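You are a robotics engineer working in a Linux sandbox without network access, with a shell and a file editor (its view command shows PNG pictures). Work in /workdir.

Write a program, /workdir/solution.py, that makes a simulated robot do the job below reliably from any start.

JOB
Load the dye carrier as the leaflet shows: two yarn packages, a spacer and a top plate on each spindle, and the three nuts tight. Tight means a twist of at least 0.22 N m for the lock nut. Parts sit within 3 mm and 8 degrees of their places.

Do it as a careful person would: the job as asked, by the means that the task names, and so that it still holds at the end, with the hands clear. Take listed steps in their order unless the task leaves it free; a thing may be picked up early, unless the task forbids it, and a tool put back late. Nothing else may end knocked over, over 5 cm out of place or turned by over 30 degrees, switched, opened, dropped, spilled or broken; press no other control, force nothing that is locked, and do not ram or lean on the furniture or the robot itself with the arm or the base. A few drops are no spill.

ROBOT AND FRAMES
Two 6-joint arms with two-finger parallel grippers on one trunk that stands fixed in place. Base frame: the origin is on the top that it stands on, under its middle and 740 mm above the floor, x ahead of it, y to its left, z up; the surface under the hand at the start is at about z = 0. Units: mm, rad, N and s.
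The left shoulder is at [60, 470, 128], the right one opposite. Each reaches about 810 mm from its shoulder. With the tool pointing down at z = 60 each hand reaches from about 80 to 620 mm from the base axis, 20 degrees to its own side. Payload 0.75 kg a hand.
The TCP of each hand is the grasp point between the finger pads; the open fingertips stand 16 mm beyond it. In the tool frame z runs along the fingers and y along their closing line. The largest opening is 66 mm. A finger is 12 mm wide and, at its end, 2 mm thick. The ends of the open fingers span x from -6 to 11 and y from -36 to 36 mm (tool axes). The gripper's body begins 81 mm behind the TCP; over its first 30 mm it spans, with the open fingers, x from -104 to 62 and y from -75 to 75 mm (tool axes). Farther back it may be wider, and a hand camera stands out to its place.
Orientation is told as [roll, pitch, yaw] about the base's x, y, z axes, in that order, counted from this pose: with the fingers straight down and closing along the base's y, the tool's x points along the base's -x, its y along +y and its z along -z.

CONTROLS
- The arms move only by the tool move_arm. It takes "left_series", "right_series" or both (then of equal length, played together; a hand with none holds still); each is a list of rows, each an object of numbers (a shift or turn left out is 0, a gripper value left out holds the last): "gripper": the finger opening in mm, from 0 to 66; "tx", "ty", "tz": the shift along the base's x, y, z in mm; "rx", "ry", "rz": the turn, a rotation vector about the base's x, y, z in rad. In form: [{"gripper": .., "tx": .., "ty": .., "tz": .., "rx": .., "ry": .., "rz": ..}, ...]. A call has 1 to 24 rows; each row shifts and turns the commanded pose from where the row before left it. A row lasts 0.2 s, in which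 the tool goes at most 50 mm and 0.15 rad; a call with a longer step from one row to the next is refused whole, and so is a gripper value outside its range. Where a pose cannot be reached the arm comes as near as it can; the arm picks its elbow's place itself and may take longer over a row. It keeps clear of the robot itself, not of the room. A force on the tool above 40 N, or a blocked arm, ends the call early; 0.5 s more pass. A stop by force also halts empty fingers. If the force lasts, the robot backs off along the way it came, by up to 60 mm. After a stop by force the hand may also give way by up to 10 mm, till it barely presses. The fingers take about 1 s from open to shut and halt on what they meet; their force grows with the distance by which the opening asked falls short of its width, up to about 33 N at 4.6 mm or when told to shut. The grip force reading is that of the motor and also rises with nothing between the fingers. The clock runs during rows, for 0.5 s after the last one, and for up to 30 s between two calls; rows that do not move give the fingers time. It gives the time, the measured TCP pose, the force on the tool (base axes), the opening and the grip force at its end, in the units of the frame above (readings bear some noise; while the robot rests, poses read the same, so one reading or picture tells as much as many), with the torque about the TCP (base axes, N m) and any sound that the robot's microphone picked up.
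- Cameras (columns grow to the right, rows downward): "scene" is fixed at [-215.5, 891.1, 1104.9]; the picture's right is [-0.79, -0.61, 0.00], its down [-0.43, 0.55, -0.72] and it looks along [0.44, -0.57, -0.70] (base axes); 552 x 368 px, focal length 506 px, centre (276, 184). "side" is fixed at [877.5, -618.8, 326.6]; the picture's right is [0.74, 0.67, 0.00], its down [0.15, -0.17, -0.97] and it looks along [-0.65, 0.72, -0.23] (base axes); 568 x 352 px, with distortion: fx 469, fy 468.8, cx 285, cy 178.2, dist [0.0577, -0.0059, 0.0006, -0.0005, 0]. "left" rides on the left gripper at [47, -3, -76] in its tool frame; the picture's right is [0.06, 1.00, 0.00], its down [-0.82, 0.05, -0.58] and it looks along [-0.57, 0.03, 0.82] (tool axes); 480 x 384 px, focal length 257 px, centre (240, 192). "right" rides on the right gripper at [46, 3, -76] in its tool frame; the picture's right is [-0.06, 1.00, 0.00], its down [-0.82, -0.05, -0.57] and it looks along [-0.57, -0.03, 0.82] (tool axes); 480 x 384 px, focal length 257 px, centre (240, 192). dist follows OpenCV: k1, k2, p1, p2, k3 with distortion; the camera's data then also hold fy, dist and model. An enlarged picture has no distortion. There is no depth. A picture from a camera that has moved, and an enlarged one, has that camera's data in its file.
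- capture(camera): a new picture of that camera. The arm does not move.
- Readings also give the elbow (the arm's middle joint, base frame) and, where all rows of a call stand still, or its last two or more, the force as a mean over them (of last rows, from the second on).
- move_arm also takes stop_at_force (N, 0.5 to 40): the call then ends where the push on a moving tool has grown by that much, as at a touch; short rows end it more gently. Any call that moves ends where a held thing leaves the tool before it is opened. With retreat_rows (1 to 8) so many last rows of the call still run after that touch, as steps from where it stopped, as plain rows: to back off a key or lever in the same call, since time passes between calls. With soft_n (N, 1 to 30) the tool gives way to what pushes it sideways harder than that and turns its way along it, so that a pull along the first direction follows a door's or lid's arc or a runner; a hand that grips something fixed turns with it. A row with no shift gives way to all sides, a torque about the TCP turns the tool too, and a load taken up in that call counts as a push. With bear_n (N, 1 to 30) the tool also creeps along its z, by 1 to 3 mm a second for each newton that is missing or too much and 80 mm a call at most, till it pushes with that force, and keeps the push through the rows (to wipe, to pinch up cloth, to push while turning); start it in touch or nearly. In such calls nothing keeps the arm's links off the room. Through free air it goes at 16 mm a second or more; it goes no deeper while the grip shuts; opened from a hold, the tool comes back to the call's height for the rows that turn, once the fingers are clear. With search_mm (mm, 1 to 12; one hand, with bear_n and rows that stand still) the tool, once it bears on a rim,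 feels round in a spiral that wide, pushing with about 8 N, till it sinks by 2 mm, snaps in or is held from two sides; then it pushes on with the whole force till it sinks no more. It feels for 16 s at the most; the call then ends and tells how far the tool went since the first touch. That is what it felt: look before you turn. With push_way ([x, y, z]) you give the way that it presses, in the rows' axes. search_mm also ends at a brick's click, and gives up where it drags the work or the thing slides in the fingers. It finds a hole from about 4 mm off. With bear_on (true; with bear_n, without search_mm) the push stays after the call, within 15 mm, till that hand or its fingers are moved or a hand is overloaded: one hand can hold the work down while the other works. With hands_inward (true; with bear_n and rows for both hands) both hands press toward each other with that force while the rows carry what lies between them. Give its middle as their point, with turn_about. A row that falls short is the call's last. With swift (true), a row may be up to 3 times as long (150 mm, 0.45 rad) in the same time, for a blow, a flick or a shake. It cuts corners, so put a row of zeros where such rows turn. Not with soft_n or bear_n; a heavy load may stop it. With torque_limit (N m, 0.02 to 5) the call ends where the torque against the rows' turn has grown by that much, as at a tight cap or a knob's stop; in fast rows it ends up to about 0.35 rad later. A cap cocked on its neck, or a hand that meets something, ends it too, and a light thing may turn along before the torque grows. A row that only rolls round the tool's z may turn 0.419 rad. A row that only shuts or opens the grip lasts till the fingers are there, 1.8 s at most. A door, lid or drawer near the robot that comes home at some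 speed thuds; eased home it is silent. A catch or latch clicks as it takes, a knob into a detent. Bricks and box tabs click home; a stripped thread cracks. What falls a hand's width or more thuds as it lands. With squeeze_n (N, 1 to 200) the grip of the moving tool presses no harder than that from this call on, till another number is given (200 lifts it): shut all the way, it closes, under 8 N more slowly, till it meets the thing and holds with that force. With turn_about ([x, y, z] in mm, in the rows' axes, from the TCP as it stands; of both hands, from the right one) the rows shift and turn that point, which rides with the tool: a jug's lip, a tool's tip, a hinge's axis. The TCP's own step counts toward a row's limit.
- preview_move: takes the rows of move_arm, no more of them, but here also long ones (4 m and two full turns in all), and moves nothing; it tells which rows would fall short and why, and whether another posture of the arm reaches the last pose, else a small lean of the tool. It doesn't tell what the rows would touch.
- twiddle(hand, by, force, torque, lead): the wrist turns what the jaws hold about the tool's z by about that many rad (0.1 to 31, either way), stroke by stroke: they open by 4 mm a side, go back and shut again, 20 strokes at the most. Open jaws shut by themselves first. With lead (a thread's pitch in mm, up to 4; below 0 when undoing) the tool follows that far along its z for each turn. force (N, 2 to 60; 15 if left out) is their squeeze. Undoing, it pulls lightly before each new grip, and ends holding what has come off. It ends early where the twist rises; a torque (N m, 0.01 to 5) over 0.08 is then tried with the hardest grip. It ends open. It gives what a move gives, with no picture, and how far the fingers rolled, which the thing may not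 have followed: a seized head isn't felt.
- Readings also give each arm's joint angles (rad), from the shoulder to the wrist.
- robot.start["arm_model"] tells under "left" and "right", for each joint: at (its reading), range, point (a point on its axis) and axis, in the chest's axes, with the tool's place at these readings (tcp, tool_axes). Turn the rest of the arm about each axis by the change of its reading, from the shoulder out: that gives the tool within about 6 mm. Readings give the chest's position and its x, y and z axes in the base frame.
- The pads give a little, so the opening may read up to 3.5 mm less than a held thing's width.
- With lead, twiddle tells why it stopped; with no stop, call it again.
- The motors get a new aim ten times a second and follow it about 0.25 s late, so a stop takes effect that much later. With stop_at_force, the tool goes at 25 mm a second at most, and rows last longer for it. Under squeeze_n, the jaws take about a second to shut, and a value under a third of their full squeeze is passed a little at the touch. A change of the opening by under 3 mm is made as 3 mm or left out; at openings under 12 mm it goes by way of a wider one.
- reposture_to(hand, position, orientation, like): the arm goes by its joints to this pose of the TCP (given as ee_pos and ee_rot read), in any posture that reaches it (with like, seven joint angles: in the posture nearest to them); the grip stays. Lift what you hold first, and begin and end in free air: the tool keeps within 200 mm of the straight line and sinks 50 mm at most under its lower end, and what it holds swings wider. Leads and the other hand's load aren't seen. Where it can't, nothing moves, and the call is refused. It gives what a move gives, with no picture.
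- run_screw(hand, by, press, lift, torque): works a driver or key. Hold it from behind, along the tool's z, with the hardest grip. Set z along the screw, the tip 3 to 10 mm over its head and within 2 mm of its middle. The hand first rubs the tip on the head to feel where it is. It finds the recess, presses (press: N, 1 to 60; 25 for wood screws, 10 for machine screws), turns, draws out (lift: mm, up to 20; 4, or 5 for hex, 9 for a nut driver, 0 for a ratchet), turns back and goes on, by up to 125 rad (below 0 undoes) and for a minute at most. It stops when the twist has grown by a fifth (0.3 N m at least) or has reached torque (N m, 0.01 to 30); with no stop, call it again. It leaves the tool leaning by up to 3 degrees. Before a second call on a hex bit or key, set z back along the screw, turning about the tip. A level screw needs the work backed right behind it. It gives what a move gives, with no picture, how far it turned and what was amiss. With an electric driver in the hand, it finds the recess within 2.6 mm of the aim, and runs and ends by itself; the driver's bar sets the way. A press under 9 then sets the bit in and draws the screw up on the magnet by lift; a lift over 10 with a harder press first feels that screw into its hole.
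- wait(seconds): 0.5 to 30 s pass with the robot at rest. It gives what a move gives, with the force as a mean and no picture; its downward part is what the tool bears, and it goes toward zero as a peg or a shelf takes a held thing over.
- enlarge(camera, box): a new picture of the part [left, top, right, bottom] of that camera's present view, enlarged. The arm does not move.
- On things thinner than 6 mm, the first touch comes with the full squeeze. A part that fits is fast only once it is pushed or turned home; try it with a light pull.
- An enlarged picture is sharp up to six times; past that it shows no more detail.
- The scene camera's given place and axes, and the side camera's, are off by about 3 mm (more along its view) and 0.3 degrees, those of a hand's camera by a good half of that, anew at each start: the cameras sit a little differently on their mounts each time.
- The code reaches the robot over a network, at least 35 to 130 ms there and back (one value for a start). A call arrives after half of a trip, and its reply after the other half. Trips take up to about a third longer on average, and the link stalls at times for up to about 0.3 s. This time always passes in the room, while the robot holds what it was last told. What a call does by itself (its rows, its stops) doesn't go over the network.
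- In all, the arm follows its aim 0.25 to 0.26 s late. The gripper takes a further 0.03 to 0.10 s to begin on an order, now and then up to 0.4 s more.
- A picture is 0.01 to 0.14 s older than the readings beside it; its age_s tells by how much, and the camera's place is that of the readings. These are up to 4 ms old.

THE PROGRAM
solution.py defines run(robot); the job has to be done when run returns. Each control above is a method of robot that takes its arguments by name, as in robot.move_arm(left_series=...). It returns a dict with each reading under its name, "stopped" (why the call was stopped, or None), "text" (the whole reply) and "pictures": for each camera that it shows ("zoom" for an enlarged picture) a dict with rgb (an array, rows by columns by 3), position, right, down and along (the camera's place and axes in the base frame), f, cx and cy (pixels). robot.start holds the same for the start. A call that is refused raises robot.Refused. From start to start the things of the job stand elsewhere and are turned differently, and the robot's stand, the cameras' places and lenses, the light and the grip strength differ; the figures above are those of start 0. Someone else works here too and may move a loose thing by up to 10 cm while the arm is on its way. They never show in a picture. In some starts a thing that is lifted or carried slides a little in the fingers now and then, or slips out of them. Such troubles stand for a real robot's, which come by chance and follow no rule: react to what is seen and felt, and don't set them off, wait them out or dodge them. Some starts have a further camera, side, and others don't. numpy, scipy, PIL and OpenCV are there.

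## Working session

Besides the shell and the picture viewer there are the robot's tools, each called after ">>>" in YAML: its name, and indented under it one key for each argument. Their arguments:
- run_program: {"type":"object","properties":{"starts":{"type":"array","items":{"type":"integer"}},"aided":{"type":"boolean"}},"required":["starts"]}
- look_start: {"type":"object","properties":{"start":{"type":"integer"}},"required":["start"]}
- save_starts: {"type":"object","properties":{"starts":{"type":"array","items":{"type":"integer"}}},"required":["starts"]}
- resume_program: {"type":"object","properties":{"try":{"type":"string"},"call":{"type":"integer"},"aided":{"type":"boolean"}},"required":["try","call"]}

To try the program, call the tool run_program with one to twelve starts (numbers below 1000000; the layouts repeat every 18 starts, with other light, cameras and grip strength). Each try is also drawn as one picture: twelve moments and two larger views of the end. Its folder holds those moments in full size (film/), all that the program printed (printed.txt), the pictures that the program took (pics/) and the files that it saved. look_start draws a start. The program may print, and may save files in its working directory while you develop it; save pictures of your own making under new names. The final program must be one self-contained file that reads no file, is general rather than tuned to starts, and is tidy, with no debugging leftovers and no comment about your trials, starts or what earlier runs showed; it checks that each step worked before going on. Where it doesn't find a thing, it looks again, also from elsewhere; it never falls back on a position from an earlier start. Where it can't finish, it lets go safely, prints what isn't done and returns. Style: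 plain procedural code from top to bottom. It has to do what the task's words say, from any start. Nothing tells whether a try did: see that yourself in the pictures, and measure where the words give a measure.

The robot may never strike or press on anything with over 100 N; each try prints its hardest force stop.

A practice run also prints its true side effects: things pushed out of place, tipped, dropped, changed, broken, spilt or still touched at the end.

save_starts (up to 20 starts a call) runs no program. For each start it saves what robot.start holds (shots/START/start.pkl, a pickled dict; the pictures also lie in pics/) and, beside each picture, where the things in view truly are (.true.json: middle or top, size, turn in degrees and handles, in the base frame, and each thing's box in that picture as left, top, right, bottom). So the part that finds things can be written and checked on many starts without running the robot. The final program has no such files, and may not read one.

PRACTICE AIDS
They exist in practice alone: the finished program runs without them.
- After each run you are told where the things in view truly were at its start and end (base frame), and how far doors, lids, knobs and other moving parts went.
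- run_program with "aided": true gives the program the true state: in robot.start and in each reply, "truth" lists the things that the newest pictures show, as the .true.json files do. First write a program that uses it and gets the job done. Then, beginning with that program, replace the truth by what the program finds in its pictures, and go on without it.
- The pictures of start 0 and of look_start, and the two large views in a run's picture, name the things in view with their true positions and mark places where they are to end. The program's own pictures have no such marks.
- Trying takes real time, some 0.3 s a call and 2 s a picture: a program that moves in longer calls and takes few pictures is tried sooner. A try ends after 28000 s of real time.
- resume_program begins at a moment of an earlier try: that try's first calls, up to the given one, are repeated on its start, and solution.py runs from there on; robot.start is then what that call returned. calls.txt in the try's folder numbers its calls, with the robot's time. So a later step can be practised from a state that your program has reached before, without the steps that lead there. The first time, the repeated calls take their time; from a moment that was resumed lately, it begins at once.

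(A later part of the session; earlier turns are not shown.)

View /workdir/v/s.png

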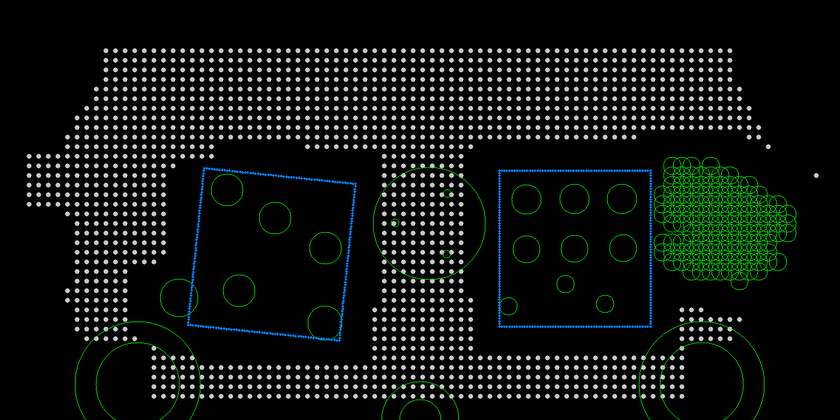

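>>> run_program:
  starts: [18,23,30,33]
  aided: true

```text
start 18: the program ran to its end; ended at 385 s after 238 calls; force stops 0; side effects: none; picture: runs/016_start18/film.png
truly, at the start (base frame, mm): dye carrier middle [330.0, 46.0, 90.0], turned -82.0 degrees; cotton package middle [359.0, 390.0, 35.0], turned -17.0 degrees; spacer middle [339.0, -132.0, 10.0], turned -89.0 degrees; polyester package middle [275.0, 379.0, 27.0], turned -87.0 degrees; top plate middle [421.0, -131.0, 12.0], turned -89.0 degrees; cotton package middle [187.0, 334.0, 32.0], turned 99.0 degrees; spacer middle [340.0, -212.0, 10.0], turned -89.0 degrees; polyester package middle [399.0, 302.0, 27.0], turned -87.0 degrees; top plate middle [422.0, -211.0, 12.0], turned -89.0 degrees; cotton package middle [403.0, 219.0, 35.0], turned -87.0 degrees; spacer middle [297.0, -295.0, 10.0], turned -120.0 degrees; polyester package middle [244.0, 241.0, 27.0], turned -84.0 degrees; top plate middle [422.0, -291.0, 12.0], turned -89.0 degrees; lock nut middle [248.0, -229.0, 13.0], turned -41.0 degrees; lock nut middle [192.0, -143.0, 8.0], turned 43.0 degrees; lock nut middle [172.0, -284.0, 8.0], turned 53.0 degrees
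truly, at the end (base frame, mm): dye carrier middle [343.0, 80.0, 90.0], turned -66.0 degrees; cotton package middle [358.0, 391.0, 35.0], turned -17.0 degrees; spacer middle [396.0, 104.0, 97.0], turned -93.0 degrees; polyester package middle [274.0, 380.0, 27.0], turned -88.0 degrees; top plate middle [421.0, -131.0, 12.0], turned -90.0 degrees; cotton package middle [186.0, 335.0, 32.0], turned 101.0 degrees; spacer middle [340.0, -212.0, 10.0], turned -90.0 degrees; polyester package middle [398.0, 302.0, 27.0], turned -88.0 degrees; top plate middle [396.0, 104.0, 153.0], turned -27.0 degrees; cotton package middle [396.0, 104.0, 62.0], turned -84.0 degrees; spacer middle [297.0, -295.0, 10.0], turned -120.0 degrees; polyester package middle [396.0, 104.0, 124.0], turned 91.0 degrees; top plate middle [422.0, -291.0, 12.0], turned -90.0 degrees; lock nut middle [396.0, 104.0, 173.0], turned 89.0 degrees; lock nut middle [192.0, -143.0, 8.0], turned 43.0 degrees; lock nut middle [172.0, -284.0, 8.0], turned 53.0 degrees
.00 25.70 None
222 369 [('dye ', [343.0, 80.0, 90.0], -66.0), ('lock', [396.0, 104.0, 173.0], 89.0)] []
223 370   roll [-0.9   0.7   0.65 -0.02  1.83  0.14] [385.54  55.19 181.33] -0.01 [ 5.8 -7.6  3.7] 0.00 25.80 None
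223 370 [('dye ', [343.0, 80.0, 90.0], -66.0), ('lock', [396.0, 104.0, 173.0], 89.0)] []
224 371   roll [-0.9   0.7   0.65 -0.01  1.83  0.18] [386.07  55.46 179.89] -0.01 [ 5.7 -7.3  2.8] 0.00 25.60 None
224 371 [('dye ', [343.0, 80.0, 90.0], -66.0), ('lock', [396.0, 104.0, 173.0], 89.0)] []
225 372   roll [-0.9   0.7   0.66 -0.01  1.83  0.2 ] [385.91  55.68 179.32] -0.02 [-2.2  1.9 -2.6] 0.00 25.50 None
225 372 [('dye ', [343.0, 80.0, 90.0], -66.0), ('lock', [396.0, 104.0, 173.0], 89.0)] []
226 373   roll [-0.9   0.7   0.66 -0.02  1.83  0.24] [385.6   55.44 179.3 ] -0.04 [ 0.8 -2.4  0.8] 0.00 25.50 None
226 373 [('dye ', [343.0, 80.0, 90.0], -66.0), ('lock', [396.0, 104.0, 173.0], 89.0)] []
227 374   roll [-0.9   0.7   0.66 -0.01  1.83  0.27] [385.91  55.68 179.32] -0.02 [ 0.1 -0.4 -0.4] 0.00 25.30 None
227 374 [('dye ', [343.0, 80.0, 90.0], -66.0), ('lock', [396.0, 104.0, 173.0], 89.0)] []
228 375   roll [-0.9   0.7   0.66 -0.01  1.82  0.3 ] [386.1   55.45 177.85] -0.01 [ 0.8 -1.4  0.3] 0.00 25.90 None
228 375 [('dye ', [343.0, 80.0, 90.0], -66.0), ('lock', [396.0, 104.0, 173.0], 89.0)] []
229 376   roll [-0.9   0.7   0.66 -0.01  1.82  0.33] [386.1   55.45 177.85] -0.02 [ 1.7 -3.   0.9] 0.00 25.90 None
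229 376 [('dye ', [343.0, 80.0, 90.0], -66.0), ('lock', [396.0, 104.0, 173.0], 89.0)] []
230 377   roll [-0.9   0.7   0.66 -0.01  1.82  0.35] [386.1   56.08 178.93] -0.06 [ 1.8 -1.8 -0.3] 0.00 26.10 None
230 377 [('dye ', [343.0, 80.0, 90.0], -66.0), ('lock', [396.0, 104.0, 173.0], 89.0)] []
231 378   roll [-0.9   0.7   0.66 -0.02  1.82  0.39] [385.48  55.6  178.9 ] 0.01 [ 2.1 -2.5  0.1] 0.00 25.90 None
231 378 [('dye ', [343.0, 80.0, 90.0], -66.0), ('lock', [396.0, 104.0, 173.0], 89.0)] []
232 379   roll [-0.9   0.7   0.66 -0.01  1.82  0.41] [386.1   56.08 178.93] 0.01 [ 2.  -3.2 -0.8] 0.00 25.80 None
232 379 [('dye ', [343.0, 80.0, 90.0], -66.0), ('lock', [396.0, 104.0, 173.0], 89.0)] []
233 380   roll [-0.9   0.7   0.66 -0.01  1.83  0.45] [385.51  56.2  179.22] -0.02 [-4.5  6.  -3.8] 0.00 26.20 None
233 380 [('dye ', [343.0, 80.0, 90.0], -66.0), ('lock', [396.0, 104.0, 173.0], 89.0)] []
237 383 [('dye ', [343.0, 80.0, 90.0], -66.0), ('lock', [396.0, 104.0, 173.0], 89.0)]
The carrier is loaded and the three nuts are tight.
cpu 94.18054665

start 23: the program ran to its end; ended at 591 s after 387 calls; force stops 0; side effects: none; picture: runs/016_start23/film.png
truly, at the start (base frame, mm): dye carrier middle [412.0, -5.0, 90.0], turned -100.0 degrees; cotton package middle [410.0, 372.0, 36.0], turned -37.0 degrees; spacer middle [385.0, -180.0, 10.0], turned -90.0 degrees; polyester package middle [236.0, 387.0, 24.0], turned 133.0 degrees; top plate middle [467.0, -180.0, 12.0], turned -90.0 degrees; cotton package middle [237.0, 274.0, 32.0], turned 32.0 degrees; spacer middle [385.0, -260.0, 10.0], turned -90.0 degrees; polyester package middle [450.0, 267.0, 27.0], turned -92.0 degrees; top plate middle [467.0, -260.0, 12.0], turned -90.0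 degrees; cotton package middle [406.0, 197.0, 35.0], turned 83.0 degrees; spacer middle [354.0, -354.0, 10.0], turned 127.0 degrees; polyester package middle [486.0, 179.0, 27.0], turned -2.0 degrees; top plate middle [467.0, -340.0, 12.0], turned -90.0 degrees; lock nut middle [243.0, -256.0, 10.0], turned -149.0 degrees; lock nut middle [326.0, -163.0, 13.0], turned -11.0 degrees; lock nut middle [196.0, -399.0, 8.0], turned -141.0 degrees
truly, at the end (base frame, mm): dye carrier middle [413.0, -5.0, 90.0], turned -101.0 degrees; cotton package middle [410.0, 372.0, 36.0], turned -37.0 degrees; spacer middle [470.0, -16.0, 97.0], turned -99.0 degrees; polyester package middle [470.0, -16.0, 124.0], turned -141.0 degrees; top plate middle [470.0, -16.0, 153.0], turned -160.0 degrees; cotton package middle [469.0, -16.0, 62.0], turned -177.0 degrees; spacer middle [384.0, -261.0, 10.0], turned -90.0 degrees; polyester package middle [450.0, 267.0, 27.0], turned -92.0 degrees; top plate middle [466.0, -260.0, 12.0], turned -90.0 degrees; cotton package middle [406.0, 197.0, 35.0], turned 83.0 degrees; spacer middle [354.0, -355.0, 10.0], turned 127.0 degrees; polyester package middle [486.0, 179.0, 27.0], turned -2.0 degrees; top plate middle [467.0, -340.0, 12.0], turned -90.0 degrees; lock nut middle [243.0, -256.0, 10.0], turned -150.0 degrees; lock nut middle [470.0, -16.0, 171.0], turned -34.0 degrees; lock nut middle [196.0, -399.0, 8.0], turned -141.0 degrees
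 0.1 ] [479.38 -22.34 165.12] -0.17 [ 0.   0.8 -0.1] 25.40 26.20 None
369 574 [('dye ', [413.0, -5.0, 90.0], -101.0), ('lock', [470.0, -16.0, 172.0], -16.0)] []
370 575   roll [0.81 0.73 0.69 0.07 1.37 0.12] [479.38 -22.34 165.12] -0.24 [4.1 3.7 1. ] 25.40 25.80 None
370 575 [('dye ', [413.0, -5.0, 90.0], -101.0), ('lock', [470.0, -16.0, 172.0], -17.0)] []
371 576   roll [0.81 0.73 0.69 0.07 1.37 0.15] [479.32 -22.39 166.35] -0.28 [4.3 6.7 4.6] 25.40 26.00 None
371 576 [('dye ', [413.0, -5.0, 90.0], -101.0), ('lock', [470.0, -16.0, 172.0], -19.0)] []
372 577   roll [0.81 0.73 0.69 0.07 1.37 0.17] [479.59 -22.13 166.49] -0.34 [5.6 6.3 5.5] 25.40 26.00 None
372 577 [('dye ', [413.0, -5.0, 90.0], -101.0), ('lock', [470.0, -16.0, 172.0], -20.0)] []
373 578   roll [0.81 0.73 0.69 0.07 1.37 0.2 ] [479.53 -22.47 165.74] -0.36 [5.6 7.2 7.4] 25.70 26.50 None
373 578 [('dye ', [413.0, -5.0, 90.0], -101.0), ('lock', [470.0, -16.0, 172.0], -21.0)] []
374 579   roll [0.81 0.73 0.69 0.07 1.37 0.23] [480.35 -22.74 165.85] -0.41 [5.8 7.1 7.8] 25.70 26.20 None
374 579 [('dye ', [413.0, -5.0, 90.0], -101.0), ('lock', [470.0, -16.0, 172.0], -23.0)] []
375 580   roll [0.81 0.73 0.7  0.07 1.37 0.25] [480.39 -22.71 166.18] -0.44 [6.5 8.2 9.1] 25.70 26.10 None
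375 580 [('dye ', [413.0, -5.0, 90.0], -101.0), ('lock', [470.0, -16.0, 172.0], -25.0)] []
376 581   roll [0.81 0.73 0.7  0.07 1.36 0.29] [480.75 -22.36 165.75] -0.43 [6.5 7.8 9.1] 26.40 25.70 None
376 581 [('dye ', [413.0, -5.0, 90.0], -101.0), ('lock', [470.0, -16.0, 172.0], -27.0)] []
377 582   roll [0.81 0.73 0.7  0.07 1.36 0.31] [480.79 -22.33 166.09] -0.42 [6.3 7.3 8.4] 26.40 26.10 None
377 582 [('dye ', [413.0, -5.0, 90.0], -101.0), ('lock', [470.0, -16.0, 172.0], -29.0)] []
378 583   roll [0.81 0.73 0.71 0.07 1.35 0.34] [480.78 -22.35 165.46] -0.47 [4.  5.2 2.3] 26.70 26.50 None
378 583 [('dye ', [413.0, -5.0, 90.0], -101.0), ('lock', [470.0, -16.0, 172.0], -30.0)] []
379 584   roll [0.81 0.73 0.71 0.07 1.35 0.37] [481.26 -22.41 166.19] -0.49 [ 3.3  3.6 -0.8] 27.10 25.90 None
379 584 [('dye ', [413.0, -5.0, 90.0], -101.0), ('lock', [470.0, -16.0, 171.0], -32.0)] []
380 585   roll [0.81 0.72 0.71 0.07 1.35 0.4 ] [481.01 -22.67 166.67] -0.46 [1.5 2.3 0. ] 27.40 25.40 None
380 585 [('dye ', [413.0, -5.0, 90.0], -101.0), ('lock', [470.0, -16.0, 171.0], -34.0)] []
384 587 [('dye ', [413.0, -5.0, 90.0], -101.0), ('lock', [470.0, -16.0, 171.0], -34.0)]
The carrier is loaded and the three nuts are tight.
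cpu 168.314341682

start 30: the program ran to its end; ended at 567 s after 390 calls; force stops 0; side effects: none; picture: runs/016_start30/film.png
truly, at the start (base frame, mm): dye carrier middle [198.0, -14.0, 90.0], turned 5.0 degrees; cotton package middle [341.0, 343.0, 35.0], turned -87.0 degrees; spacer middle [285.0, -180.0, 10.0], turned -90.0 degrees; polyester package middle [216.0, 402.0, 24.0], turned 129.0 degrees; top plate middle [367.0, -180.0, 12.0], turned -90.0 degrees; cotton package middle [244.0, 304.0, 35.0], turned 67.0 degrees; spacer middle [285.0, -260.0, 10.0], turned -90.0 degrees; polyester package middle [141.0, 180.0, 24.0], turned -26.0 degrees; top plate middle [367.0, -260.0, 12.0], turned -90.0 degrees; cotton package middle [307.0, 220.0, 35.0], turned 26.0 degrees; spacer middle [285.0, -340.0, 10.0], turned -90.0 degrees; polyester package middle [231.0, 170.0, 27.0], turned -87.0 degrees; top plate middle [367.0, -340.0, 12.0], turned -90.0 degrees; lock nut middle [227.0, -159.0, 13.0], turned -77.0 degrees; lock nut middle [203.0, -260.0, 13.0], turned -90.0 degrees; lock nut middle [94.0, -346.0, 8.0], turned -165.0 degrees
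truly, at the end (base frame, mm): dye carrier middle [197.0, -14.0, 90.0], turned 4.0 degrees; cotton package middle [91.0, 256.0, 30.0], turned -155.0 degrees; spacer middle [149.0, -47.0, 97.0], turned -82.0 degrees; polyester package middle [216.0, 402.0, 24.0], turned 129.0 degrees; top plate middle [149.0, -46.0, 153.0], turned -93.0 degrees; cotton package middle [244.0, 304.0, 35.0], turned 67.0 degrees; spacer middle [285.0, -260.0, 10.0], turned -90.0 degrees; polyester package middle [149.0, -47.0, 124.0], turned 27.0 degrees; top plate middle [367.0, -260.0, 12.0], turned -90.0 degrees; cotton package middle [150.0, -47.0, 62.0], turned 8.0 degrees; spacer middle [285.0, -340.0, 10.0], turned -90.0 degrees; polyester package middle [231.0, 170.0, 27.0], turned -87.0 degrees; top plate middle [367.0, -340.0, 12.0], turned -90.0 degrees; lock nut middle [149.0, -47.0, 170.0], turned 82.0 degrees; lock nut middle [203.0, -260.0, 13.0], turned -90.0 degrees; lock nut middle [94.0, -346.0, 8.0], turned -165.0 degrees
.15 1.47 0.1 ] [157.85 -49.83 171.55] -0.07 [-1.9 -1.  -0.5] 26.40 30.80 None
373 550 [('dye ', [197.0, -14.0, 90.0], 4.0), ('lock', [149.0, -47.0, 170.0], 101.0)] []
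374 551   roll [1.29 0.26 1.42 0.15 1.47 0.14] [157.85 -49.83 171.55] -0.08 [-2.5 -2.3 -0.8] 26.40 30.90 None
374 551 [('dye ', [197.0, -14.0, 90.0], 4.0), ('lock', [149.0, -47.0, 170.0], 99.0)] []
375 552   roll [1.29 0.26 1.42 0.15 1.48 0.17] [156.92 -49.93 170.69] -0.13 [-0.6 -1.7  1.5] 26.40 30.80 None
375 552 [('dye ', [197.0, -14.0, 90.0], 4.0), ('lock', [149.0, -47.0, 170.0], 98.0)] []
376 553   roll [1.29 0.26 1.42 0.15 1.48 0.2 ] [156.92 -49.93 170.69] -0.07 [-1.8 -1.1  0.5] 26.40 30.60 None
376 553 [('dye ', [197.0, -14.0, 90.0], 4.0), ('lock', [149.0, -47.0, 170.0], 96.0)] []
377 554   roll [1.29 0.26 1.42 0.15 1.48 0.23] [156.92 -49.93 170.69] -0.08 [-3.1 -2.1 -0.7] 26.40 31.40 None
377 554 [('dye ', [197.0, -14.0, 90.0], 4.0), ('lock', [149.0, -47.0, 170.0], 94.0)] []
378 555   roll [1.29 0.26 1.42 0.15 1.48 0.26] [157.05 -49.49 171.29] -0.09 [-0.5  1.2  1.9] 26.40 31.40 None
378 555 [('dye ', [197.0, -14.0, 90.0], 4.0), ('lock', [149.0, -47.0, 170.0], 93.0)] []
379 556   roll [1.29 0.26 1.42 0.15 1.48 0.29] [156.92 -49.93 170.69] -0.08 [-2.  -1.2 -0.7] 26.40 31.30 None
379 556 [('dye ', [197.0, -14.0, 90.0], 4.0), ('lock', [149.0, -47.0, 170.0], 91.0)] []
380 557   roll [1.29 0.26 1.42 0.15 1.48 0.32] [157.05 -49.49 171.29] -0.04 [-2.7 -0.8  0.8] 26.40 31.60 None
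380 557 [('dye ', [197.0, -14.0, 90.0], 4.0), ('lock', [149.0, -47.0, 170.0], 89.0)] []
381 558   roll [1.29 0.26 1.42 0.15 1.48 0.35] [157.05 -49.49 171.29] -0.06 [-2.2 -0.7  0. ] 26.40 30.60 None
381 558 [('dye ', [197.0, -14.0, 90.0], 4.0), ('lock', [149.0, -47.0, 170.0], 87.0)] []
382 559   roll [1.29 0.26 1.42 0.15 1.48 0.38] [157.05 -49.49 171.29] -0.08 [-1.6  0.5 -0.4] 26.40 30.90 None
382 559 [('dye ', [197.0, -14.0, 90.0], 4.0), ('lock', [149.0, -47.0, 170.0], 86.0)] []
383 560   roll [1.29 0.26 1.42 0.15 1.48 0.41] [157.05 -49.49 171.29] -0.04 [-0.8  1.3  0.2] 26.40 30.70 None
383 560 [('dye ', [197.0, -14.0, 90.0], 4.0), ('lock', [149.0, -47.0, 170.0], 84.0)] []
384 561   roll [1.29 0.26 1.42 0.15 1.47 0.44] [157.04 -49.55 170.69] -0.05 [-0.8 -1.9 -0.1] 26.40 30.80 None
384 561 [('dye ', [197.0, -14.0, 90.0], 4.0), ('lock', [149.0, -47.0, 170.0], 82.0)] []
388 564 [('dye ', [197.0, -14.0, 90.0], 4.0), ('lock', [149.0, -47.0, 170.0], 82.0)]
The carrier is loaded and the three nuts are tight.
cpu 159.268862041

start 33: the program ran to its end; ended at 395 s after 235 calls; force stops 0; side effects: none; picture: runs/016_start33/film.png
truly, at the start (base frame, mm): dye carrier middle [422.0, -15.0, 90.0], turned -92.0 degrees; cotton package middle [445.0, 333.0, 35.0], turned -90.0 degrees; spacer middle [407.0, -186.0, 10.0], turned -89.0 degrees; polyester package middle [213.0, 390.0, 22.0], turned -136.0 degrees; top plate middle [489.0, -184.0, 12.0], turned -89.0 degrees; cotton package middle [283.0, 245.0, 35.0], turned -37.0 degrees; spacer middle [408.0, -266.0, 10.0], turned -89.0 degrees; polyester package middle [445.0, 250.0, 27.0], turned -90.0 degrees; top plate middle [490.0, -264.0, 12.0], turned -89.0 degrees; cotton package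 middle [445.0, 167.0, 35.0], turned -90.0 degrees; spacer middle [410.0, -346.0, 10.0], turned -89.0 degrees; polyester package middle [369.0, 169.0, 27.0], turned -176.0 degrees; top plate middle [492.0, -344.0, 12.0], turned -89.0 degrees; lock nut middle [294.0, -191.0, 13.0], turned -27.0 degrees; lock nut middle [242.0, -282.0, 8.0], turned 2.0 degrees; lock nut middle [174.0, -306.0, 8.0], turned 96.0 degrees
truly, at the end (base frame, mm): dye carrier middle [454.0, -16.0, 90.0], turned -63.0 degrees; cotton package middle [505.0, 10.0, 62.0], turned -31.0 degrees; spacer middle [505.0, 10.0, 97.0], turned -82.0 degrees; polyester package middle [213.0, 390.0, 22.0], turned -136.0 degrees; top plate middle [505.0, 10.0, 153.0], turned -87.0 degrees; cotton package middle [282.0, 245.0, 35.0], turned -37.0 degrees; spacer middle [409.0, -266.0, 10.0], turned -89.0 degrees; polyester package middle [505.0, 10.0, 124.0], turned -48.0 degrees; top plate middle [491.0, -264.0, 12.0], turned -89.0 degrees; cotton package middle [444.0, 168.0, 35.0], turned -90.0 degrees; spacer middle [410.0, -346.0, 10.0], turned -89.0 degrees; polyester package middle [368.0, 169.0, 27.0], turned -176.0 degrees; top plate middle [492.0, -344.0, 12.0], turned -89.0 degrees; lock nut middle [295.0, -191.0, 13.0], turned -27.0 degrees; lock nut middle [505.0, 11.0, 170.0], turned -133.0 degrees; lock nut middle [174.0, -306.0, 8.0], turned 96.0 degrees
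4 0.   1.45 0.12] [488.68  -7.02 175.33] -0.01 [1.5 1.8 0.3] 0.00 23.40 None
218 377 [('dye ', [454.0, -16.0, 90.0], -63.0), ('lock', [505.0, 11.0, 170.0], -133.0)] []
219 378   roll [0.8  0.8  0.55 0.01 1.44 0.15] [488.48  -6.67 174.78] 0.01 [5.7 6.  2.9] 0.00 23.70 None
219 378 [('dye ', [454.0, -16.0, 90.0], -63.0), ('lock', [505.0, 11.0, 170.0], -133.0)] []
220 379   roll [0.8  0.8  0.55 0.01 1.45 0.17] [488.58  -5.99 175.  ] -0.04 [-1.5 -0.5 -2.3] 0.00 23.40 None
220 379 [('dye ', [454.0, -16.0, 90.0], -63.0), ('lock', [505.0, 11.0, 170.0], -133.0)] []
221 380   roll [0.8  0.8  0.55 0.   1.44 0.21] [488.95  -6.75 174.54] -0.02 [2.  1.6 0.8] 0.00 24.20 None
221 380 [('dye ', [454.0, -16.0, 90.0], -63.0), ('lock', [505.0, 11.0, 170.0], -133.0)] []
222 381   roll [0.8  0.8  0.55 0.   1.44 0.24] [488.77  -6.94 174.77] -0.02 [4.4 4.3 1.8] 0.00 23.90 None
222 381 [('dye ', [454.0, -16.0, 90.0], -63.0), ('lock', [505.0, 11.0, 170.0], -133.0)] []
223 382   roll [0.8  0.81 0.54 0.01 1.45 0.26] [489.02  -7.36 174.99] -0.07 [-6.2 -4.3 -2.3] 0.00 23.70 None
223 382 [('dye ', [454.0, -16.0, 90.0], -63.0), ('lock', [505.0, 11.0, 170.0], -133.0)] []
224 383   roll [0.8  0.81 0.54 0.01 1.45 0.3 ] [489.45  -7.48 175.4 ] -0.06 [-3.2 -3.9 -2.4] 0.00 23.60 None
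224 383 [('dye ', [454.0, -16.0, 90.0], -63.0), ('lock', [505.0, 11.0, 170.0], -133.0)] []
225 384   roll [0.8  0.8  0.55 0.01 1.45 0.33] [489.15  -7.8  175.56] -0.00 [0.7 1.4 0.5] 0.00 23.90 None
225 384 [('dye ', [454.0, -16.0, 90.0], -63.0), ('lock', [505.0, 11.0, 170.0], -133.0)] []
226 385   roll [0.8  0.8  0.55 0.01 1.45 0.36] [489.02  -7.94 175.5 ] 0.01 [3.8 3.6 1.2] 0.00 23.70 None
226 385 [('dye ', [454.0, -16.0, 90.0], -63.0), ('lock', [505.0, 11.0, 170.0], -133.0)] []
227 386   roll [0.8  0.8  0.55 0.01 1.45 0.39] [488.76  -8.21 175.34] 0.04 [3.2 2.  0.2] 0.00 23.50 None
227 386 [('dye ', [454.0, -16.0, 90.0], -63.0), ('lock', [505.0, 11.0, 170.0], -133.0)] []
228 387   roll [0.8  0.8  0.55 0.01 1.45 0.41] [488.86  -8.11 174.75] 0.01 [3.8 3.6 1.4] 0.00 23.30 None
228 387 [('dye ', [454.0, -16.0, 90.0], -63.0), ('lock', [505.0, 11.0, 170.0], -133.0)] []
229 388   roll [0.8  0.81 0.54 0.01 1.45 0.45] [489.45  -7.48 175.4 ] -0.01 [-2.9 -3.4 -1.6] 0.00 23.70 None
229 388 [('dye ', [454.0, -16.0, 90.0], -63.0), ('lock', [505.0, 11.0, 170.0], -133.0)] []
233 391 [('dye ', [454.0, -16.0, 90.0], -63.0), ('lock', [505.0, 11.0, 170.0], -133.0)]
The carrier is loaded and the three nuts are tight.
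cpu 91.897788834
```

```bash
cd /workdir; for s in 18 33; do echo == $s; awk '/LOAD nut/{f=1} f' runs/016_start$s/printed.txt | grep -E "^ ?[0-9]+ +[0-9]+ " | grep -v "fit \|flat" | sed "s/('dye ', //; s/('lock', //" | cut -c1-190 | head -52; done
```

```text
== 18
140 211 LOAD nut 0 6.26 right [ 250.89 -230.49   21.12] 33.00 4.06
147 226   at [-0.87 -0.24 -0.04]
148 227   width 28.80
150 229  pick done
150 229  release 0.70 1.19 184
152 232   carrier [ 0.49 -0.03  0.  ] 0.38 0.53
153 236   creep [ 0.38  2.57 -6.19 -3.13  5.23 -8.16] [ 0.32 -0.01  0.3 ]
154 236   tip [-0.01 -0.46 -1.66] 0.69 0.82
154 236   miss [0.45 0.36 7.85] 0.71
155 238   entry [-0.15  0.1  -1.27] [5.9 8.3 0.9]
156 238   entry [-0.93  0.   -1.25]
159 240   carrier [-0.34  0.55  0.  ] -0.12 0.54
164 248   carrier [ 0.97 -0.35  0.  ] -0.90 0.49
166 250   carrier [ 0.18 -0.25  0.  ] -0.02 0.46
167 253   creep [-2.35  4.83  7.06  3.85 -2.13 -5.18] [-0.57 -0.07 -4.63]
167 253 [[330.0, 46.0, 90.0], -82.0), [387.0, 54.0, 176.0], 154.0)]
168 258   roll [-0.88  0.69  0.68 -0.04  1.79  2.89] [390.33  55.09 181.43] -0.08 [ 3.2 -0.3  0.7] 29.40 4.20 None
169 258 [[331.0, 48.0, 90.0], -82.0), [389.0, 56.0, 175.0], -137.0)]
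170 262   roll [-0.88  0.69  0.67 -0.05  1.8  -2.89] [387.89  54.12 183.43] -0.00 [ 2.2 -1.3 -0.9] 40.20 0.10 None
170 262   off [-0.08  0.39 -0.19]
171 265   roll [-0.88  0.68  0.68 -0.04  1.81 -0.44] [387.84  57.39 183.51] 0.06 [-4.5  4.9 -0.4] 29.10 2.40 stopped in row 8 (left hand): the held thing left the tool; the commanded pose is
172 265 [[333.0, 48.0, 90.0], -84.0), [391.0, 55.0, 175.0], 106.0)]
173 267   roll [-0.87  0.65  0.77 -0.07  1.72 -2.88] [388.48  56.5  172.14] -0.02 [ 7.2 -8.4  2.7] 40.20 0.00 None
173 267   off [  0.51   2.77 -10.89]
174 269   creep [ 15.94 -48.34 114.24 -19.15 -82.14   8.82] [ 1.66  5.32 -8.26]
175 274   roll [-0.86  0.63  0.8  -0.05  1.7   2.9 ] [394.7   62.56 174.38] -0.03 [-0.1  4.2 -5.8] 28.80 2.20 None
176 274 [[340.0, 55.0, 90.0], -86.0), [398.0, 60.0, 174.0], -140.0)]
177 278   roll [-0.87  0.65  0.77 -0.08  1.72 -2.88] [390.18  55.95 175.19] 0.04 [ 7.7 -9.6  3.2] 39.90 0.00 None
177 278   off [ 2.21  2.22 -6.46]
178 281   creep [  2.65 -33.46  95.15  -5.15 -68.93   1.82] [ -1.06   1.96 -10.48]
179 285   roll [-0.89  0.64  0.8  -0.05  1.7   2.89] [384.39  53.66 170.46] -0.05 [ 0.5 -2.5 -0.7] 27.90 0.10 None
180 285 [[343.0, 80.0, 90.0], -66.0), [396.0, 104.0, 173.0], 160.0)]
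181 289   roll [-0.88  0.65  0.78 -0.07  1.72 -2.88] [386.11  54.07 170.1 ] -0.03 [ 4.8 -4.7  0.5] 39.90 0.10 None
181 289   off [ -1.86   0.34 -10.16]
182 291   creep [ -0.35 -21.66  87.23  -1.15 -59.8   -1.18] [ -1.8    1.62 -14.37]
183 295   roll [-0.89  0.65  0.79 -0.04  1.71  2.89] [384.64  53.56 166.21] -0.02 [ 4.1 -5.4  1. ] 27.90 0.00 None
184 295 [[343.0, 80.0, 90.0], -66.0), [396.0, 104.0, 173.0], 160.0)]
185 299   roll [-0.89  0.67  0.76 -0.06  1.73 -2.88] [384.19  52.78 166.09] 0.02 [ 7.8 -9.7  2.5] 39.90 0.10 None
185 299   off [ -3.78  -0.95 -12.79]
186 301   creep [ -0.06  -0.95  58.46  -5.15 -40.75  -3.18] [ -1.38   0.05 -16.79]
187 305   roll [-0.89  0.67  0.78 -0.04  1.72  2.89] [384.09  52.87 161.44] 0.03 [ 5.5 -6.   2. ] 27.90 0.10 None
188 305 [[343.0, 80.0, 90.0], -66.0), [396.0, 104.0, 173.0], 159.0)]
189 309   roll [-0.89  0.68  0.76 -0.06  1.74 -2.88] [385.67  52.6  160.46] 0.04 [ 7.8 -9.5  2.2] 39.90 0.10 None
189 309   off [ -2.29  -1.14 -17.04]
190 311   creep [  1.94   4.68  33.84   1.85 -15.76   3.82] [ -0.04   2.29 -12.46]
191 315   roll [-0.89  0.66  0.8  -0.04  1.72  2.9 ] [383.79  55.62 163.69] 0.02 [-1.2  0.7 -3.3] 27.90 0.00 None
192 315 [[343.0, 80.0, 90.0], -66.0), [396.0, 104.0, 173.0], 140.0)]
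193 320   roll [-0.88  0.68  0.75 -0.05  1.75 -2.88] [386.44  55.25 162.97] 0.03 [  8.4 -10.1   2.6] 39.90 0.00 None
193 320   off [ -1.53   1.52 -13.14]
194 321   creep [ -4.35 -13.76  42.36   5.85 -18.84 -10.18] [-2.96  1.92 -5.26]
195 326   roll [-0.9   0.65  0.79 -0.04  1.72  2.9 ] [382.78  53.92 168.02] -0.02 [ 3.4 -2.5 -0.2] 27.90 0.00 None
196 326 [[343.0, 80.0, 90.0], -66.0), [396.0, 104.0, 173.0], 109.0)]
== 33
132 206 LOAD nut 2 8.35 right [ 255.26 -274.71   15.36] 36.00 3.93
140 222   at [-0.18  0.33  0.57]
141 223   width 28.90
143 225  pick done
143 225  release 0.70 0.65 184
146 230   carrier [ 0.02 -0.33  0.  ] -0.05 0.46
147 234   creep [ -2.61 -17.89  -3.43   6.23   3.97  -5.61] [-0.73 -1.8  12.  ]
148 234   tip [-0.54  0.41 -1.24] 0.76 0.51
148 234   miss [ 0.61 -2.13 20.76] 0.90
149 236   creep [ 0.85 -5.32  8.8  -3.92 -8.63  1.8 ] [-0.13 -0.17  0.77]
150 236   tip [ 0.82 -0.12 -3.15] 0.70 0.59
150 236   miss [-0.79  0.15 10.1 ] 0.39
151 239   entry [-0.31 -0.23  2.71] [5.5 6.8 0.6]
152 239   entry [-1.17 -0.29  1.99]
155 241   carrier [-0.5   0.11  0.  ] 0.20 0.52
159 245   carrier [-0.3   0.03  0.  ] -0.00 0.52
161 247   carrier [1.39 1.29 0.  ] 0.17 0.52
162 249   creep [-0.53  3.28  2.53  5.39  6.73 -4.4 ] [-1.43 -0.45 -3.52]
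162 249 [[424.0, -17.0, 90.0], -89.0), [482.0, -17.0, 176.0], 175.0)]
163 255   roll [0.8  0.83 0.48 0.01 1.49 2.88] [489.67  -7.19 181.54] -0.05 [5.4 4.7 0.7] 29.70 7.30 None
164 255 [[425.0, -20.0, 90.0], -91.0), [483.0, -21.0, 175.0], -122.0)]
165 259   roll [ 0.8   0.83  0.48  0.01  1.49 -2.89] [489.3   -7.35 181.4 ] -0.00 [5.5 6.  2. ] 39.40 0.00 None
165 259   off [-0.49 -2.23 -1.7 ]
166 261   creep [  2.5  -26.61   4.95  -1.64  -4.81  -2.4 ] [-1.79 -0.08 15.39]
167 266   roll [0.8  0.8  0.47 0.   1.49 2.9 ] [490.06  -7.65 201.27] -0.00 [-3.1 -3.6 -0.8] 28.50 0.00 None
168 266 [[425.0, -20.0, 90.0], -91.0), [483.0, -21.0, 175.0], 154.0)]
169 270   roll [ 0.8   0.8   0.47  0.    1.49 -2.9 ] [489.99  -7.72 199.58] 0.02 [-0.8  0.4 -0.4] 39.40 0.00 None
169 270   off [ 0.2  -2.6  17.86]
170 272   creep [-2.53 -0.91 10.19 -0.67 -0.74  2.6 ] [ 0.6  -1.89 -3.14]
171 278   roll [0.79 0.83 0.48 0.   1.48 2.89] [494.61  -9.3  180.38] -0.09 [ 0.2 -1.  -0.1] 29.50 8.00 None
172 278 [[429.0, -27.0, 90.0], -86.0), [487.0, -23.0, 174.0], -78.0)]
173 282   roll [ 0.8   0.82  0.49  0.    1.48 -2.9 ] [491.76  -7.39 182.46] 0.02 [4.6 4.5 2. ] 40.50 0.10 None
173 282   off [ 1.96 -2.27  2.13]
174 284   creep [  3.5  -17.58 -19.84  -6.7    5.95  -2.4 ] [-0.79  0.47 18.  ]
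175 288   roll [0.8  0.81 0.47 0.01 1.48 2.88] [490.66  -6.5  194.92] -0.03 [-7.1 -7.3 -2.9] 28.30 0.00 None
176 288 [[429.0, -27.0, 90.0], -86.0), [487.0, -23.0, 173.0], 159.0)]
177 292   roll [ 0.8   0.8   0.5   0.    1.47 -2.89] [490.69  -7.92 189.24] -0.01 [-2.3 -3.  -1.5] 40.60 0.70 None
177 292   off [ 0.89 -2.8  10.29]
178 294   creep [-3.02 10.42  3.79  3.27 -2.68  4.6 ] [ 1.32 -0.45 -7.78]
179 300   roll [0.79 0.83 0.5  0.01 1.46 2.89] [498.    -9.52 175.2 ] -0.10 [8.6 6.1 3.5] 28.90 4.70 None
180 300 [[432.0, -26.0, 90.0], -86.0), [490.0, -22.0, 173.0], -34.0)]
181 304   roll [ 0.79  0.83  0.5   0.01  1.46 -2.89] [493.58  -6.6  172.21] 0.01 [-3.7 -3.3 -2.1] 39.60 0.00 None
181 304   off [ 3.78 -1.48 -5.36]
182 306   creep [-3.5  13.16  0.96  3.24  3.41 -2.4 ] [ 1.06 -1.17 -8.94]
183 311   roll [ 0.79  0.81  0.53 -0.    1.44  2.88] [499.27 -10.2  174.82] -0.08 [11.9  6.5  3.4] 29.20 3.70 None
184 311 [[433.0, -27.0, 90.0], -88.0), [491.0, -25.0, 172.0], 113.0)]
185 315   roll [ 0.76  0.81  0.52 -0.02  1.45 -2.88] [511.6  -25.38 180.01] 0.05 [ 6.2 -7.4  4.7] 38.90 0.00 None
185 315   off [ 21.8  -20.26   3.82]
186 317   creep [ 2.5  -3.36 -5.37  1.21 -4.74  4.6 ] [-0.46  2.17  4.54]
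187 322   roll [0.82 0.8  0.54 0.02 1.44 2.89] [476.98   6.61 179.39] 0.01 [0.4 6.8 4.4] 27.30 0.00 None
188 322 [[451.0, -18.0, 90.0], -65.0), [503.0, 7.0, 172.0], 122.0)]
189 326   roll [ 0.8   0.81  0.53  0.    1.45 -2.88] [490.45  -5.43 178.94] -0.01 [-3.2 -3.9 -1.9] 40.40 0.00 None
```

```bash
cd /workdir; grep -h -A3 "held thing left" runs/016_start18/printed.txt | head -5 | cut -c1-420; for s in 18 23 30 33; do echo == $s; awk '/ roll /{exit} 1' runs/016_start$s/printed.txt | grep -E "creep|LOAD|STOP|refused|travel|again|entry|low|tip .* 0.[012][0-9] |at \[" | cut -c1-120 | awk '{ $2=""; print}' | awk '!(/entry/ && NF<7)'; done
```

```text
171 265   roll [-0.88  0.68  0.68 -0.04  1.81 -0.44] [387.84  57.39 183.51] 0.06 [-4.5  4.9 -0.4] 29.10 2.40 stopped in row 8 (left hand): the held thing left the tool; the commanded pose is now the measured one
36]
left_elbow: [210.0, 288.3, 323.1]
right_ee_pos: [241.6, -464.4, 256.7]
--
== 18
38  LOAD cotton 0 14.28 left [403.66 218.76 64.82] 30.00 4.97
43  at [-1.17 -0.33 -0.16]
49  creep [-1.66 2.3 5.79 1.27 -9.52 -2.85] [ 0.44 -1.02 -2.79]
50  tip [-0.03 0.28 0.22] 0.52 1.00
51  creep [-2.3 0.92 -3.12 0.84 6.09 -1.93] [-1.33 -0.36 0.2 ]
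52  tip [0.12 0.17 0.72] 0.52 1.00
53  entry [-0.98 0.09 -0.18] [ 5.8 -4.4 2.2]
55  low [0.35 0.55 1.82] [ 1.1 -1.1 1.9] 51.90
58  LOAD spacer 0 8.67 right [ 340.01 -132.09 15.84] 30.00 1.57
64  at [-0.73 -2.15 -3.07]
65  at [ 1.49 -0.47 -1.58]
71  creep [-0.17 3.49 -8.03 -3.48 5.83 1.08] [ 0.78 -0.07 0.4 ]
73  creep [ 1.5 4.51 0.27 -0.61 1.53 1.98] [-0.67 0.47 -3.04]
75  entry [ 0.56 -1.57 -0.32] [7.1 9.2 2. ]
77  low [-1.39 1.45 7.14] [1.8 3.7 4.4] 44.70
80  LOAD polyester 0 4.11 left [245.43 241.46 49.63] 30.00 2.36
86  at [-2.3 0.87 -0.21]
92  creep [-3.67 -8.58 13.9 5.31 -5.62 -0.72] [-2.32 1.24 -0.58]
94  creep [ 1.26 8.33 -10.69 1.29 7.2 0.74] [ 1.58 -0.62 -0.88]
95  tip [ 0.19 -0.05 -0.21] 0.48 1.00
96  creep [-1.17 5.78 -8.24 -1.65 4.6 -2.09] [ 0.06 -1.54 -0.19]
98  creep [ 1.03 -8.73 3.9 -1.19 5.5 -1.47] [-1.42 2.06 2.54]
100  creep [ 1.23 1.62 3.78 -3.18 -6.75 3.97] [ 0.59 -0.38 -1.63]
102  entry [-0.14 -1.66 -1.17] [ 0.6 -1.7 1.9]
104  low [0.34 1.54 4.52] [-1.7 3.8 6.7] 51.90
107  LOAD plate 0 5.57 right [ 421.98 -130.58 19.75] 33.00 0.13
114  at [-0.22 -3.97 -3.66]
115  at [0.39 3.63 1.84]
117  pick again
117  LOAD plate 0 6.02 right [ 424.18 -210.45 19.07] 33.00 6.15
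123  at [-0.17 0.31 0.34]
129  creep [-1.92 0.79 2.1 2.49 -3.79 -0.67] [ 0.79 -0.02 -0.99]
130  tip [-0.34 0.18 -0.77] 0.55 0.83
131  creep [ 1.61 -1.98 9.67 -6.79 -4.22 1.92] [-0.26 -0.76 -2.1 ]
132  tip [ 0.15 -0.42 -1.1 ] 0.56 1.00
133  creep [-1.84 2.41 -7.61 9.73 2.59 -2.52] [-0.08 0.98 1.12]
134  tip [-0.66 0.29 -0.52] 0.57 0.93
135  entry [1.55 0.29 3.4 ] [6.3 7.8 1.4]
137  low [0.17 0.65 4.96] [0.7 1.3 5.7] 22.80
140  LOAD nut 0 6.26 right [ 250.89 -230.49 21.12] 33.00 4.06
147  at [-0.87 -0.24 -0.04]
153  creep [ 0.38 2.57 -6.19 -3.13 5.23 -8.16] [ 0.32 -0.01 0.3 ]
155  entry [-0.15 0.1 -1.27] [5.9 8.3 0.9]
167  creep [-2.35 4.83 7.06 3.85 -2.13 -5.18] [-0.57 -0.07 -4.63]
== 23
38  LOAD cotton 2 27.56 left [224.24 266.09 62.27] 39.00 2.49
43  at [-0.63 0.45 -0.01]
50  creep [-4.34 -7.81 5.81 3.72 -1.86 -0.78] [-2.4 -0.47 2.7 ]
52  creep [-2.65 -3.26 0.31 3.75 -3.39 -3.33] [-0.68 -0.73 2.25]
54  creep [ 1.75 8.96 8.7 -2.15 -4.23 6.73] [ 1.1 0.01 -8.81]
56  entry [1.13 0.29 1.64] [ 8.4 -9. 3. ]
58  low [-1. -0.59 11.04] [-1.5 3.4 5.3] 49.50
61  LOAD spacer 2 7.29 right [ 392.13 -184.79 15.54] 30.00 1.57
67  at [-1.6 -0.47 -0.61]
73  creep [-0.44 4.53 -6.69 0.39 3.63 -2.6 ] [ 0.43 0.17 -0.54]
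74  tip [ 0.25 -0.01 -1.94] 0.60 1.00
75  entry [-0.29 -0.72 -4.77] [9.5 8.7 3.2]
76  entry [ 0.05 -0.81 -6.1 ]
77  low [-0.31 -0.11 1.28] [3.7 4.8 2.7] 44.90
80  LOAD polyester 2 17.10 left [229.79 378.31 46.64] 42.00 2.62
86  at [ 0.54 -0.29 -0.05]
90  refused left [-0.54 -0.18 1.85 0.14 2.06 -0.04] [-0.77 0.37 1.18 -0.2 0.89 -2.7 ]
113  again [422.06 -10.7 0. ] 1.90 0.48
135  again [421.64 -10.57 0. ] 1.90 0.46
157  again [421.8 -11.04 0. ] 1.90 0.50
179  again [421.56 -10.66 0. ] 1.90 0.46
201  again [421.84 -10.8 0. ] 1.90 0.51
240  again [398.43 -18.28 0. ] 1.89 0.26
240  LOAD polyester 2 12.55 left [302. 476.02 45.47] 39.00 4.06
245  at [-0.67 0.45 0.47]
252  creep [-0.66 -2.36 -6.79 -0.95 12.54 3.76] [-1.58 0.5 2.9 ]
254  creep [ 1.17 5.68 11.7 1.27 -10.93 1.95] [ 1.43 0.2 -7.3 ]
256  entry [ 0.25 -0.4 0.06] [ 7.8 -8. 1.2]
258  low [-0.03 0.3 6.58] [ 0.5 -0.5 2.5] 50.20
261  LOAD plate 2 3.03 right [ 473.03 -186.47 19.45] 30.00 0.00
267  at [-0.66 0.32 0.75]
273  creep [-3.04 0.82 -4.26 -1.55 6.62 3.42] [ 1.26 -1.8 0.59]
275  creep [ 0.94 8.45 -1.61 2.62 1.23 -3.42] [-0.29 1.23 -4.62]
277  creep [ -1.41 -2.61 10.1 0.23 -11.74 1.64] [ 0.78 -0.19 -1.28]
279  creep [-0.4 -1.71 -0.65 0.22 3.44 -0.45] [-0.27 -0.65 0.96]
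281  entry [-0.13 1. -2.08] [7.3 8.5 1.8]
283  low [0.09 0.14 6.3 ] [6. 7.7 4.5] 23.10
286  LOAD nut 2 4.06 right [ 332.53 -167.89 20.94] 30.00 5.63
293  at [ 0.55 -0.8 -1.28]
300  creep [-2.62 7.55 -6.82 0.76 11.93 -3.98] [ 0.78 -1.47 -3.06]
302  creep [-0.6 -3.61 12.34 2.75 -9.15 1.56] [-0.33 -0.06 -1.8 ]
303  tip [-0.57 0.04 -5.33] 0.63 0.78
304  creep [-0.22 -3.31 7.94 1.69 -5.88 -1.64] [-0.38 -0.09 -0.58]
306  creep [-0.41 3.05 -7.33 -0.28 5.05 -0.22] [0.48 0.03 0.54]
308  entry [0.8 0.26 4.47] [6.8 8.1 3.9]
313  creep [ 0.51 -1.87 1.91 -1.23 3.74 3.67] [-0.74 -0.77 0.04]
315  creep [-0.61 4.95 -1.21 0.99 -1.45 -2.2 ] [ 0.66 0.49 -2.43]
317  entry [0.21 0.88 0.6 ] [7. 9. 2.]
319  low [ 0.03 -0.45 1.08] [7.1 9.2 2.2] 28.70
329  creep [-0.04 -0.14 4.49 2.33 -3.77 -2.65] [-0.2 0.42 -1.27]
== 30
38  LOAD cotton 1 20.76 left [357.67 337.41 64.98] 30.00 5.24
43  at [ 0.86 0.65 -0.48]
67  again [207.37 -17.23 0. ] 1.63 0.49
89  again [207.62 -17.38 0. ] 1.63 0.49
111  again [207.57 -17.17 0. ] 1.63 0.50
133  again [207.42 -17.34 0. ] 1.63 0.49
155  again [207.23 -17.31 0. ] 1.63 0.49
198  again [207.26 -17.42 0. ] 1.63 0.49
198  LOAD cotton 1 20.70 left [321.11 215.48 64.93] 30.00 4.84
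203  at [-0.3 -0.02 0.01]
210  creep [-2.53 -4.29 6.94 -1.06 -7.14 -2.14] [-1.46 0.11 0.2 ]
212  entry [-1.87 0.08 0.27] [-0.8 0. 1. ]
214  low [ 2.21 -0.51 0.8 ] [ 1.5 -1.7 2.7] 51.90
217  LOAD spacer 1 7.36 right [ 291.81 -185.14 15.33] 30.00 1.70
223  at [-0.05 1.42 0.95]
229  creep [-0.75 -0.55 -0.35 0.15 -2.3 -6.86] [0.55 0.33 0.51]
230  tip [ 0.06 -0.66 0.58] 0.60 1.00
231  creep [ 1.88 -0.54 2.28 -3.9 0.13 3.36] [-0.47 -0.62 -0.9 ]
232  tip [ 0.44 0.04 -0.96] 0.68 1.00
233  creep [ 2.24 1.49 -5.25 5.65 3.2 3.3 ] [-1.6 1.3 1.48]
234  tip [-0.56 0.17 0.48] 0.60 1.00
235  creep [-3.51 -1.1 4.64 -2.03 -3.96 -7.36] [ 1.75 -0.9 -1.13]
236  tip [ 0.71 0.01 -1.88] 0.60 1.00
237  entry [ 0.12 -1.4 0.3 ] [0.1 0.3 2.9]
239  low [-1.19 -0.02 1.53] [0.2 1.9 3.2] 44.00
242  LOAD polyester 1 6.99 left [148.41 178.5 46.38] 30.00 2.88
248  at [ 0.41 0.53 -1.09]
274  again [207.47 -17.23 0. ] 1.63 0.48
278  creep [-1.62 7.18 0.46 4.12 -2.4 -0.84] [ 0.26 -0.95 -4.18]
279  tip [ 0. 0.28 -0.32] 0.66 1.00
280  entry [ 0.04 -1.06 -0.4 ] [ 2.8 -5.8 1.2]
282  low [ 0.33 1.13 12.77] [1.1 2.2 9.3] 51.90
285  LOAD plate 1 4.56 right [ 373.81 -186.41 19.19] 30.00 1.44
291  at [ 0.29 -1.52 0.09]
297  creep [ 0.97 0.44 -3.03 -6.95 -3.2 3.45] [1.21 0.71 0.61]
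299  creep [-2.78 1.09 6.56 7.07 -3.7 -6.7 ] [ 0.02 -0.41 -2.13]
300  tip [-0.27 0.02 -1.05] 0.61 1.00
301  entry [ 1.52 -0.97 0.61] [0.4 0. 1.9]
303  low [-0.92 0.6 2.3 ] [-0.5 2.2 2.2] 22.90
306  LOAD nut 1 5.04 right [ 234.15 -162.83 20.99] 30.00 1.83
313  at [-0.65 -0.33 1.44]
319  creep [-4.39 2.89 0.56 4.59 1.55 -6.21] [ 1.04 -0.25 -1.19]
321  creep [ 4.33 -0.29 0.05 -2.32 -4.07 5.64] [-1.04 0.87 0.18]
322  tip [ 1.55 0.11 -1.62] 0.60 0.57
323  creep [ 2.46 -0.83 -0.06 -5. -0.08 2.04] [-0.32 -0.16 0.03]
324  tip [-0.58 0.17 -7.71] 0.36 1.00
325  entry [ 1.51 -0.04 -0.17] [-0.3 -0.9 4.6]
336  creep [-3.08 -3.9 4.28 2.63 -1.24 -8.58] [ 0.53 -1.03 0.47]
== 33
38  LOAD cotton 2 26.93 left [443. 344.11 65.71] 39.00 4.71
43  at [-0.55 1.28 -0.8 ]
49  creep [ -6. 4.16 -2.52 14.62 5.93 -12.31] [-1.24 -0.73 -2.71]
51  creep [ 3.53 2.68 5.26 -4.45 -0.17 3.17] [ 0.93 1.19 -3.78]
53  creep [-3.35 -4.16 6.87 3.29 -2.95 1.15] [-1.64 -0.52 0.07]
54  tip [-0.2 0.06 -1.95] 0.72 0.65
55  entry [-1.03 -1.1 1.99] [ 6.9 -8.4 2.9]
57  low [ 1.23 1.56 11.27] [-2.8 4.5 6.1] 50.50
60  LOAD spacer 2 13.73 right [ 418.27 -175.11 14.86] 33.00 1.44
66  at [-2.21 0.01 -2.22]
67  at [ 0.11 -0.44 -2.01]
73  creep [ 1.48 -4.03 3.05 -6.18 -2.2 3.65] [-0.11 -0.41 1.32]
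74  tip [ 0.27 1.47 -4.52] 0.61 1.00
75  creep [-0.88 5.43 -2.14 5.24 -0.46 -5.79] [ 0.27 0.84 -2.35]
76  tip [ 0.17 -0.06 -4.03] 0.58 0.99
77  creep [ 0.02 -5.53 5.16 -3.6 0.78 5.87] [-0.39 -1.29 1.24]
78  tip [-0.01 0.06 -5.08] 0.61 1.00
79  entry [0.36 0.6 1.39] [7.5 7.7 1.6]
81  low [ 1.28 0.38 13.83] [-2.8 -2.8 8.2] 43.90
84  LOAD polyester 2 12.82 left [445.27 261.1 49.76] 39.00 4.71
90  at [-0.49 -0.31 0.8 ]
96  creep [-2.73 4.55 -2.73 10.62 4.9 -9.2 ] [-0.1 0.02 -2.66]
98  creep [-2.98 2.37 -4.26 0.59 7.27 -0.61] [-1.74 -1.01 -0.64]
99  tip [ 0.27 -1.44 -5.11] 0.30 1.00
100  creep [ 2.21 -4.68 14.63 3.51 -13.91 0.19] [ 1.64 1.53 -1.54]
102  creep [ 2.62 0.27 4.26 -11.69 -4.58 6.29] [ 0.06 -0.31 -1.09]
103  tip [-0.24 0.08 -1.24] 0.66 0.88
104  entry [-0.53 -0.05 0.57] [ 7.5 -8. 3.7]
106  low [-0.18 0.37 6.32] [ 1.9 -1.8 1.3] 49.90
109  LOAD plate 2 7.73 right [ 500.6 -172.3 18.27] 36.00 0.00
116  at [-1.03 0.67 -0.11]
123  creep [ 1.63 4.38 -4.29 2.36 8.55 -0.13] [-1.25 0.53 -1.99]
125  creep [-1.29 1.72 -0.08 4. -1.94 -4.61] [ 0.37 0.27 -0.92]
126  tip [ 0.29 0.15 -0.85] 0.31 0.80
127  entry [ 0.27 -0.87 1.54] [7. 8.8 0. ]
129  low [ 0.02 -0.53 2.03] [-1.1 0.2 1.8] 22.90
132  LOAD nut 2 8.35 right [ 255.26 -274.71 15.36] 36.00 3.93
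140  at [-0.18 0.33 0.57]
147  creep [ -2.61 -17.89 -3.43 6.23 3.97 -5.61] [-0.73 -1.8 12. ]
149  creep [ 0.85 -5.32 8.8 -3.92 -8.63 1.8 ] [-0.13 -0.17 0.77]
151  entry [-0.31 -0.23 2.71] [5.5 6.8 0.6]
162  creep [-0.53 3.28 2.53 5.39 6.73 -4.4 ] [-1.43 -0.45 -3.52]
```

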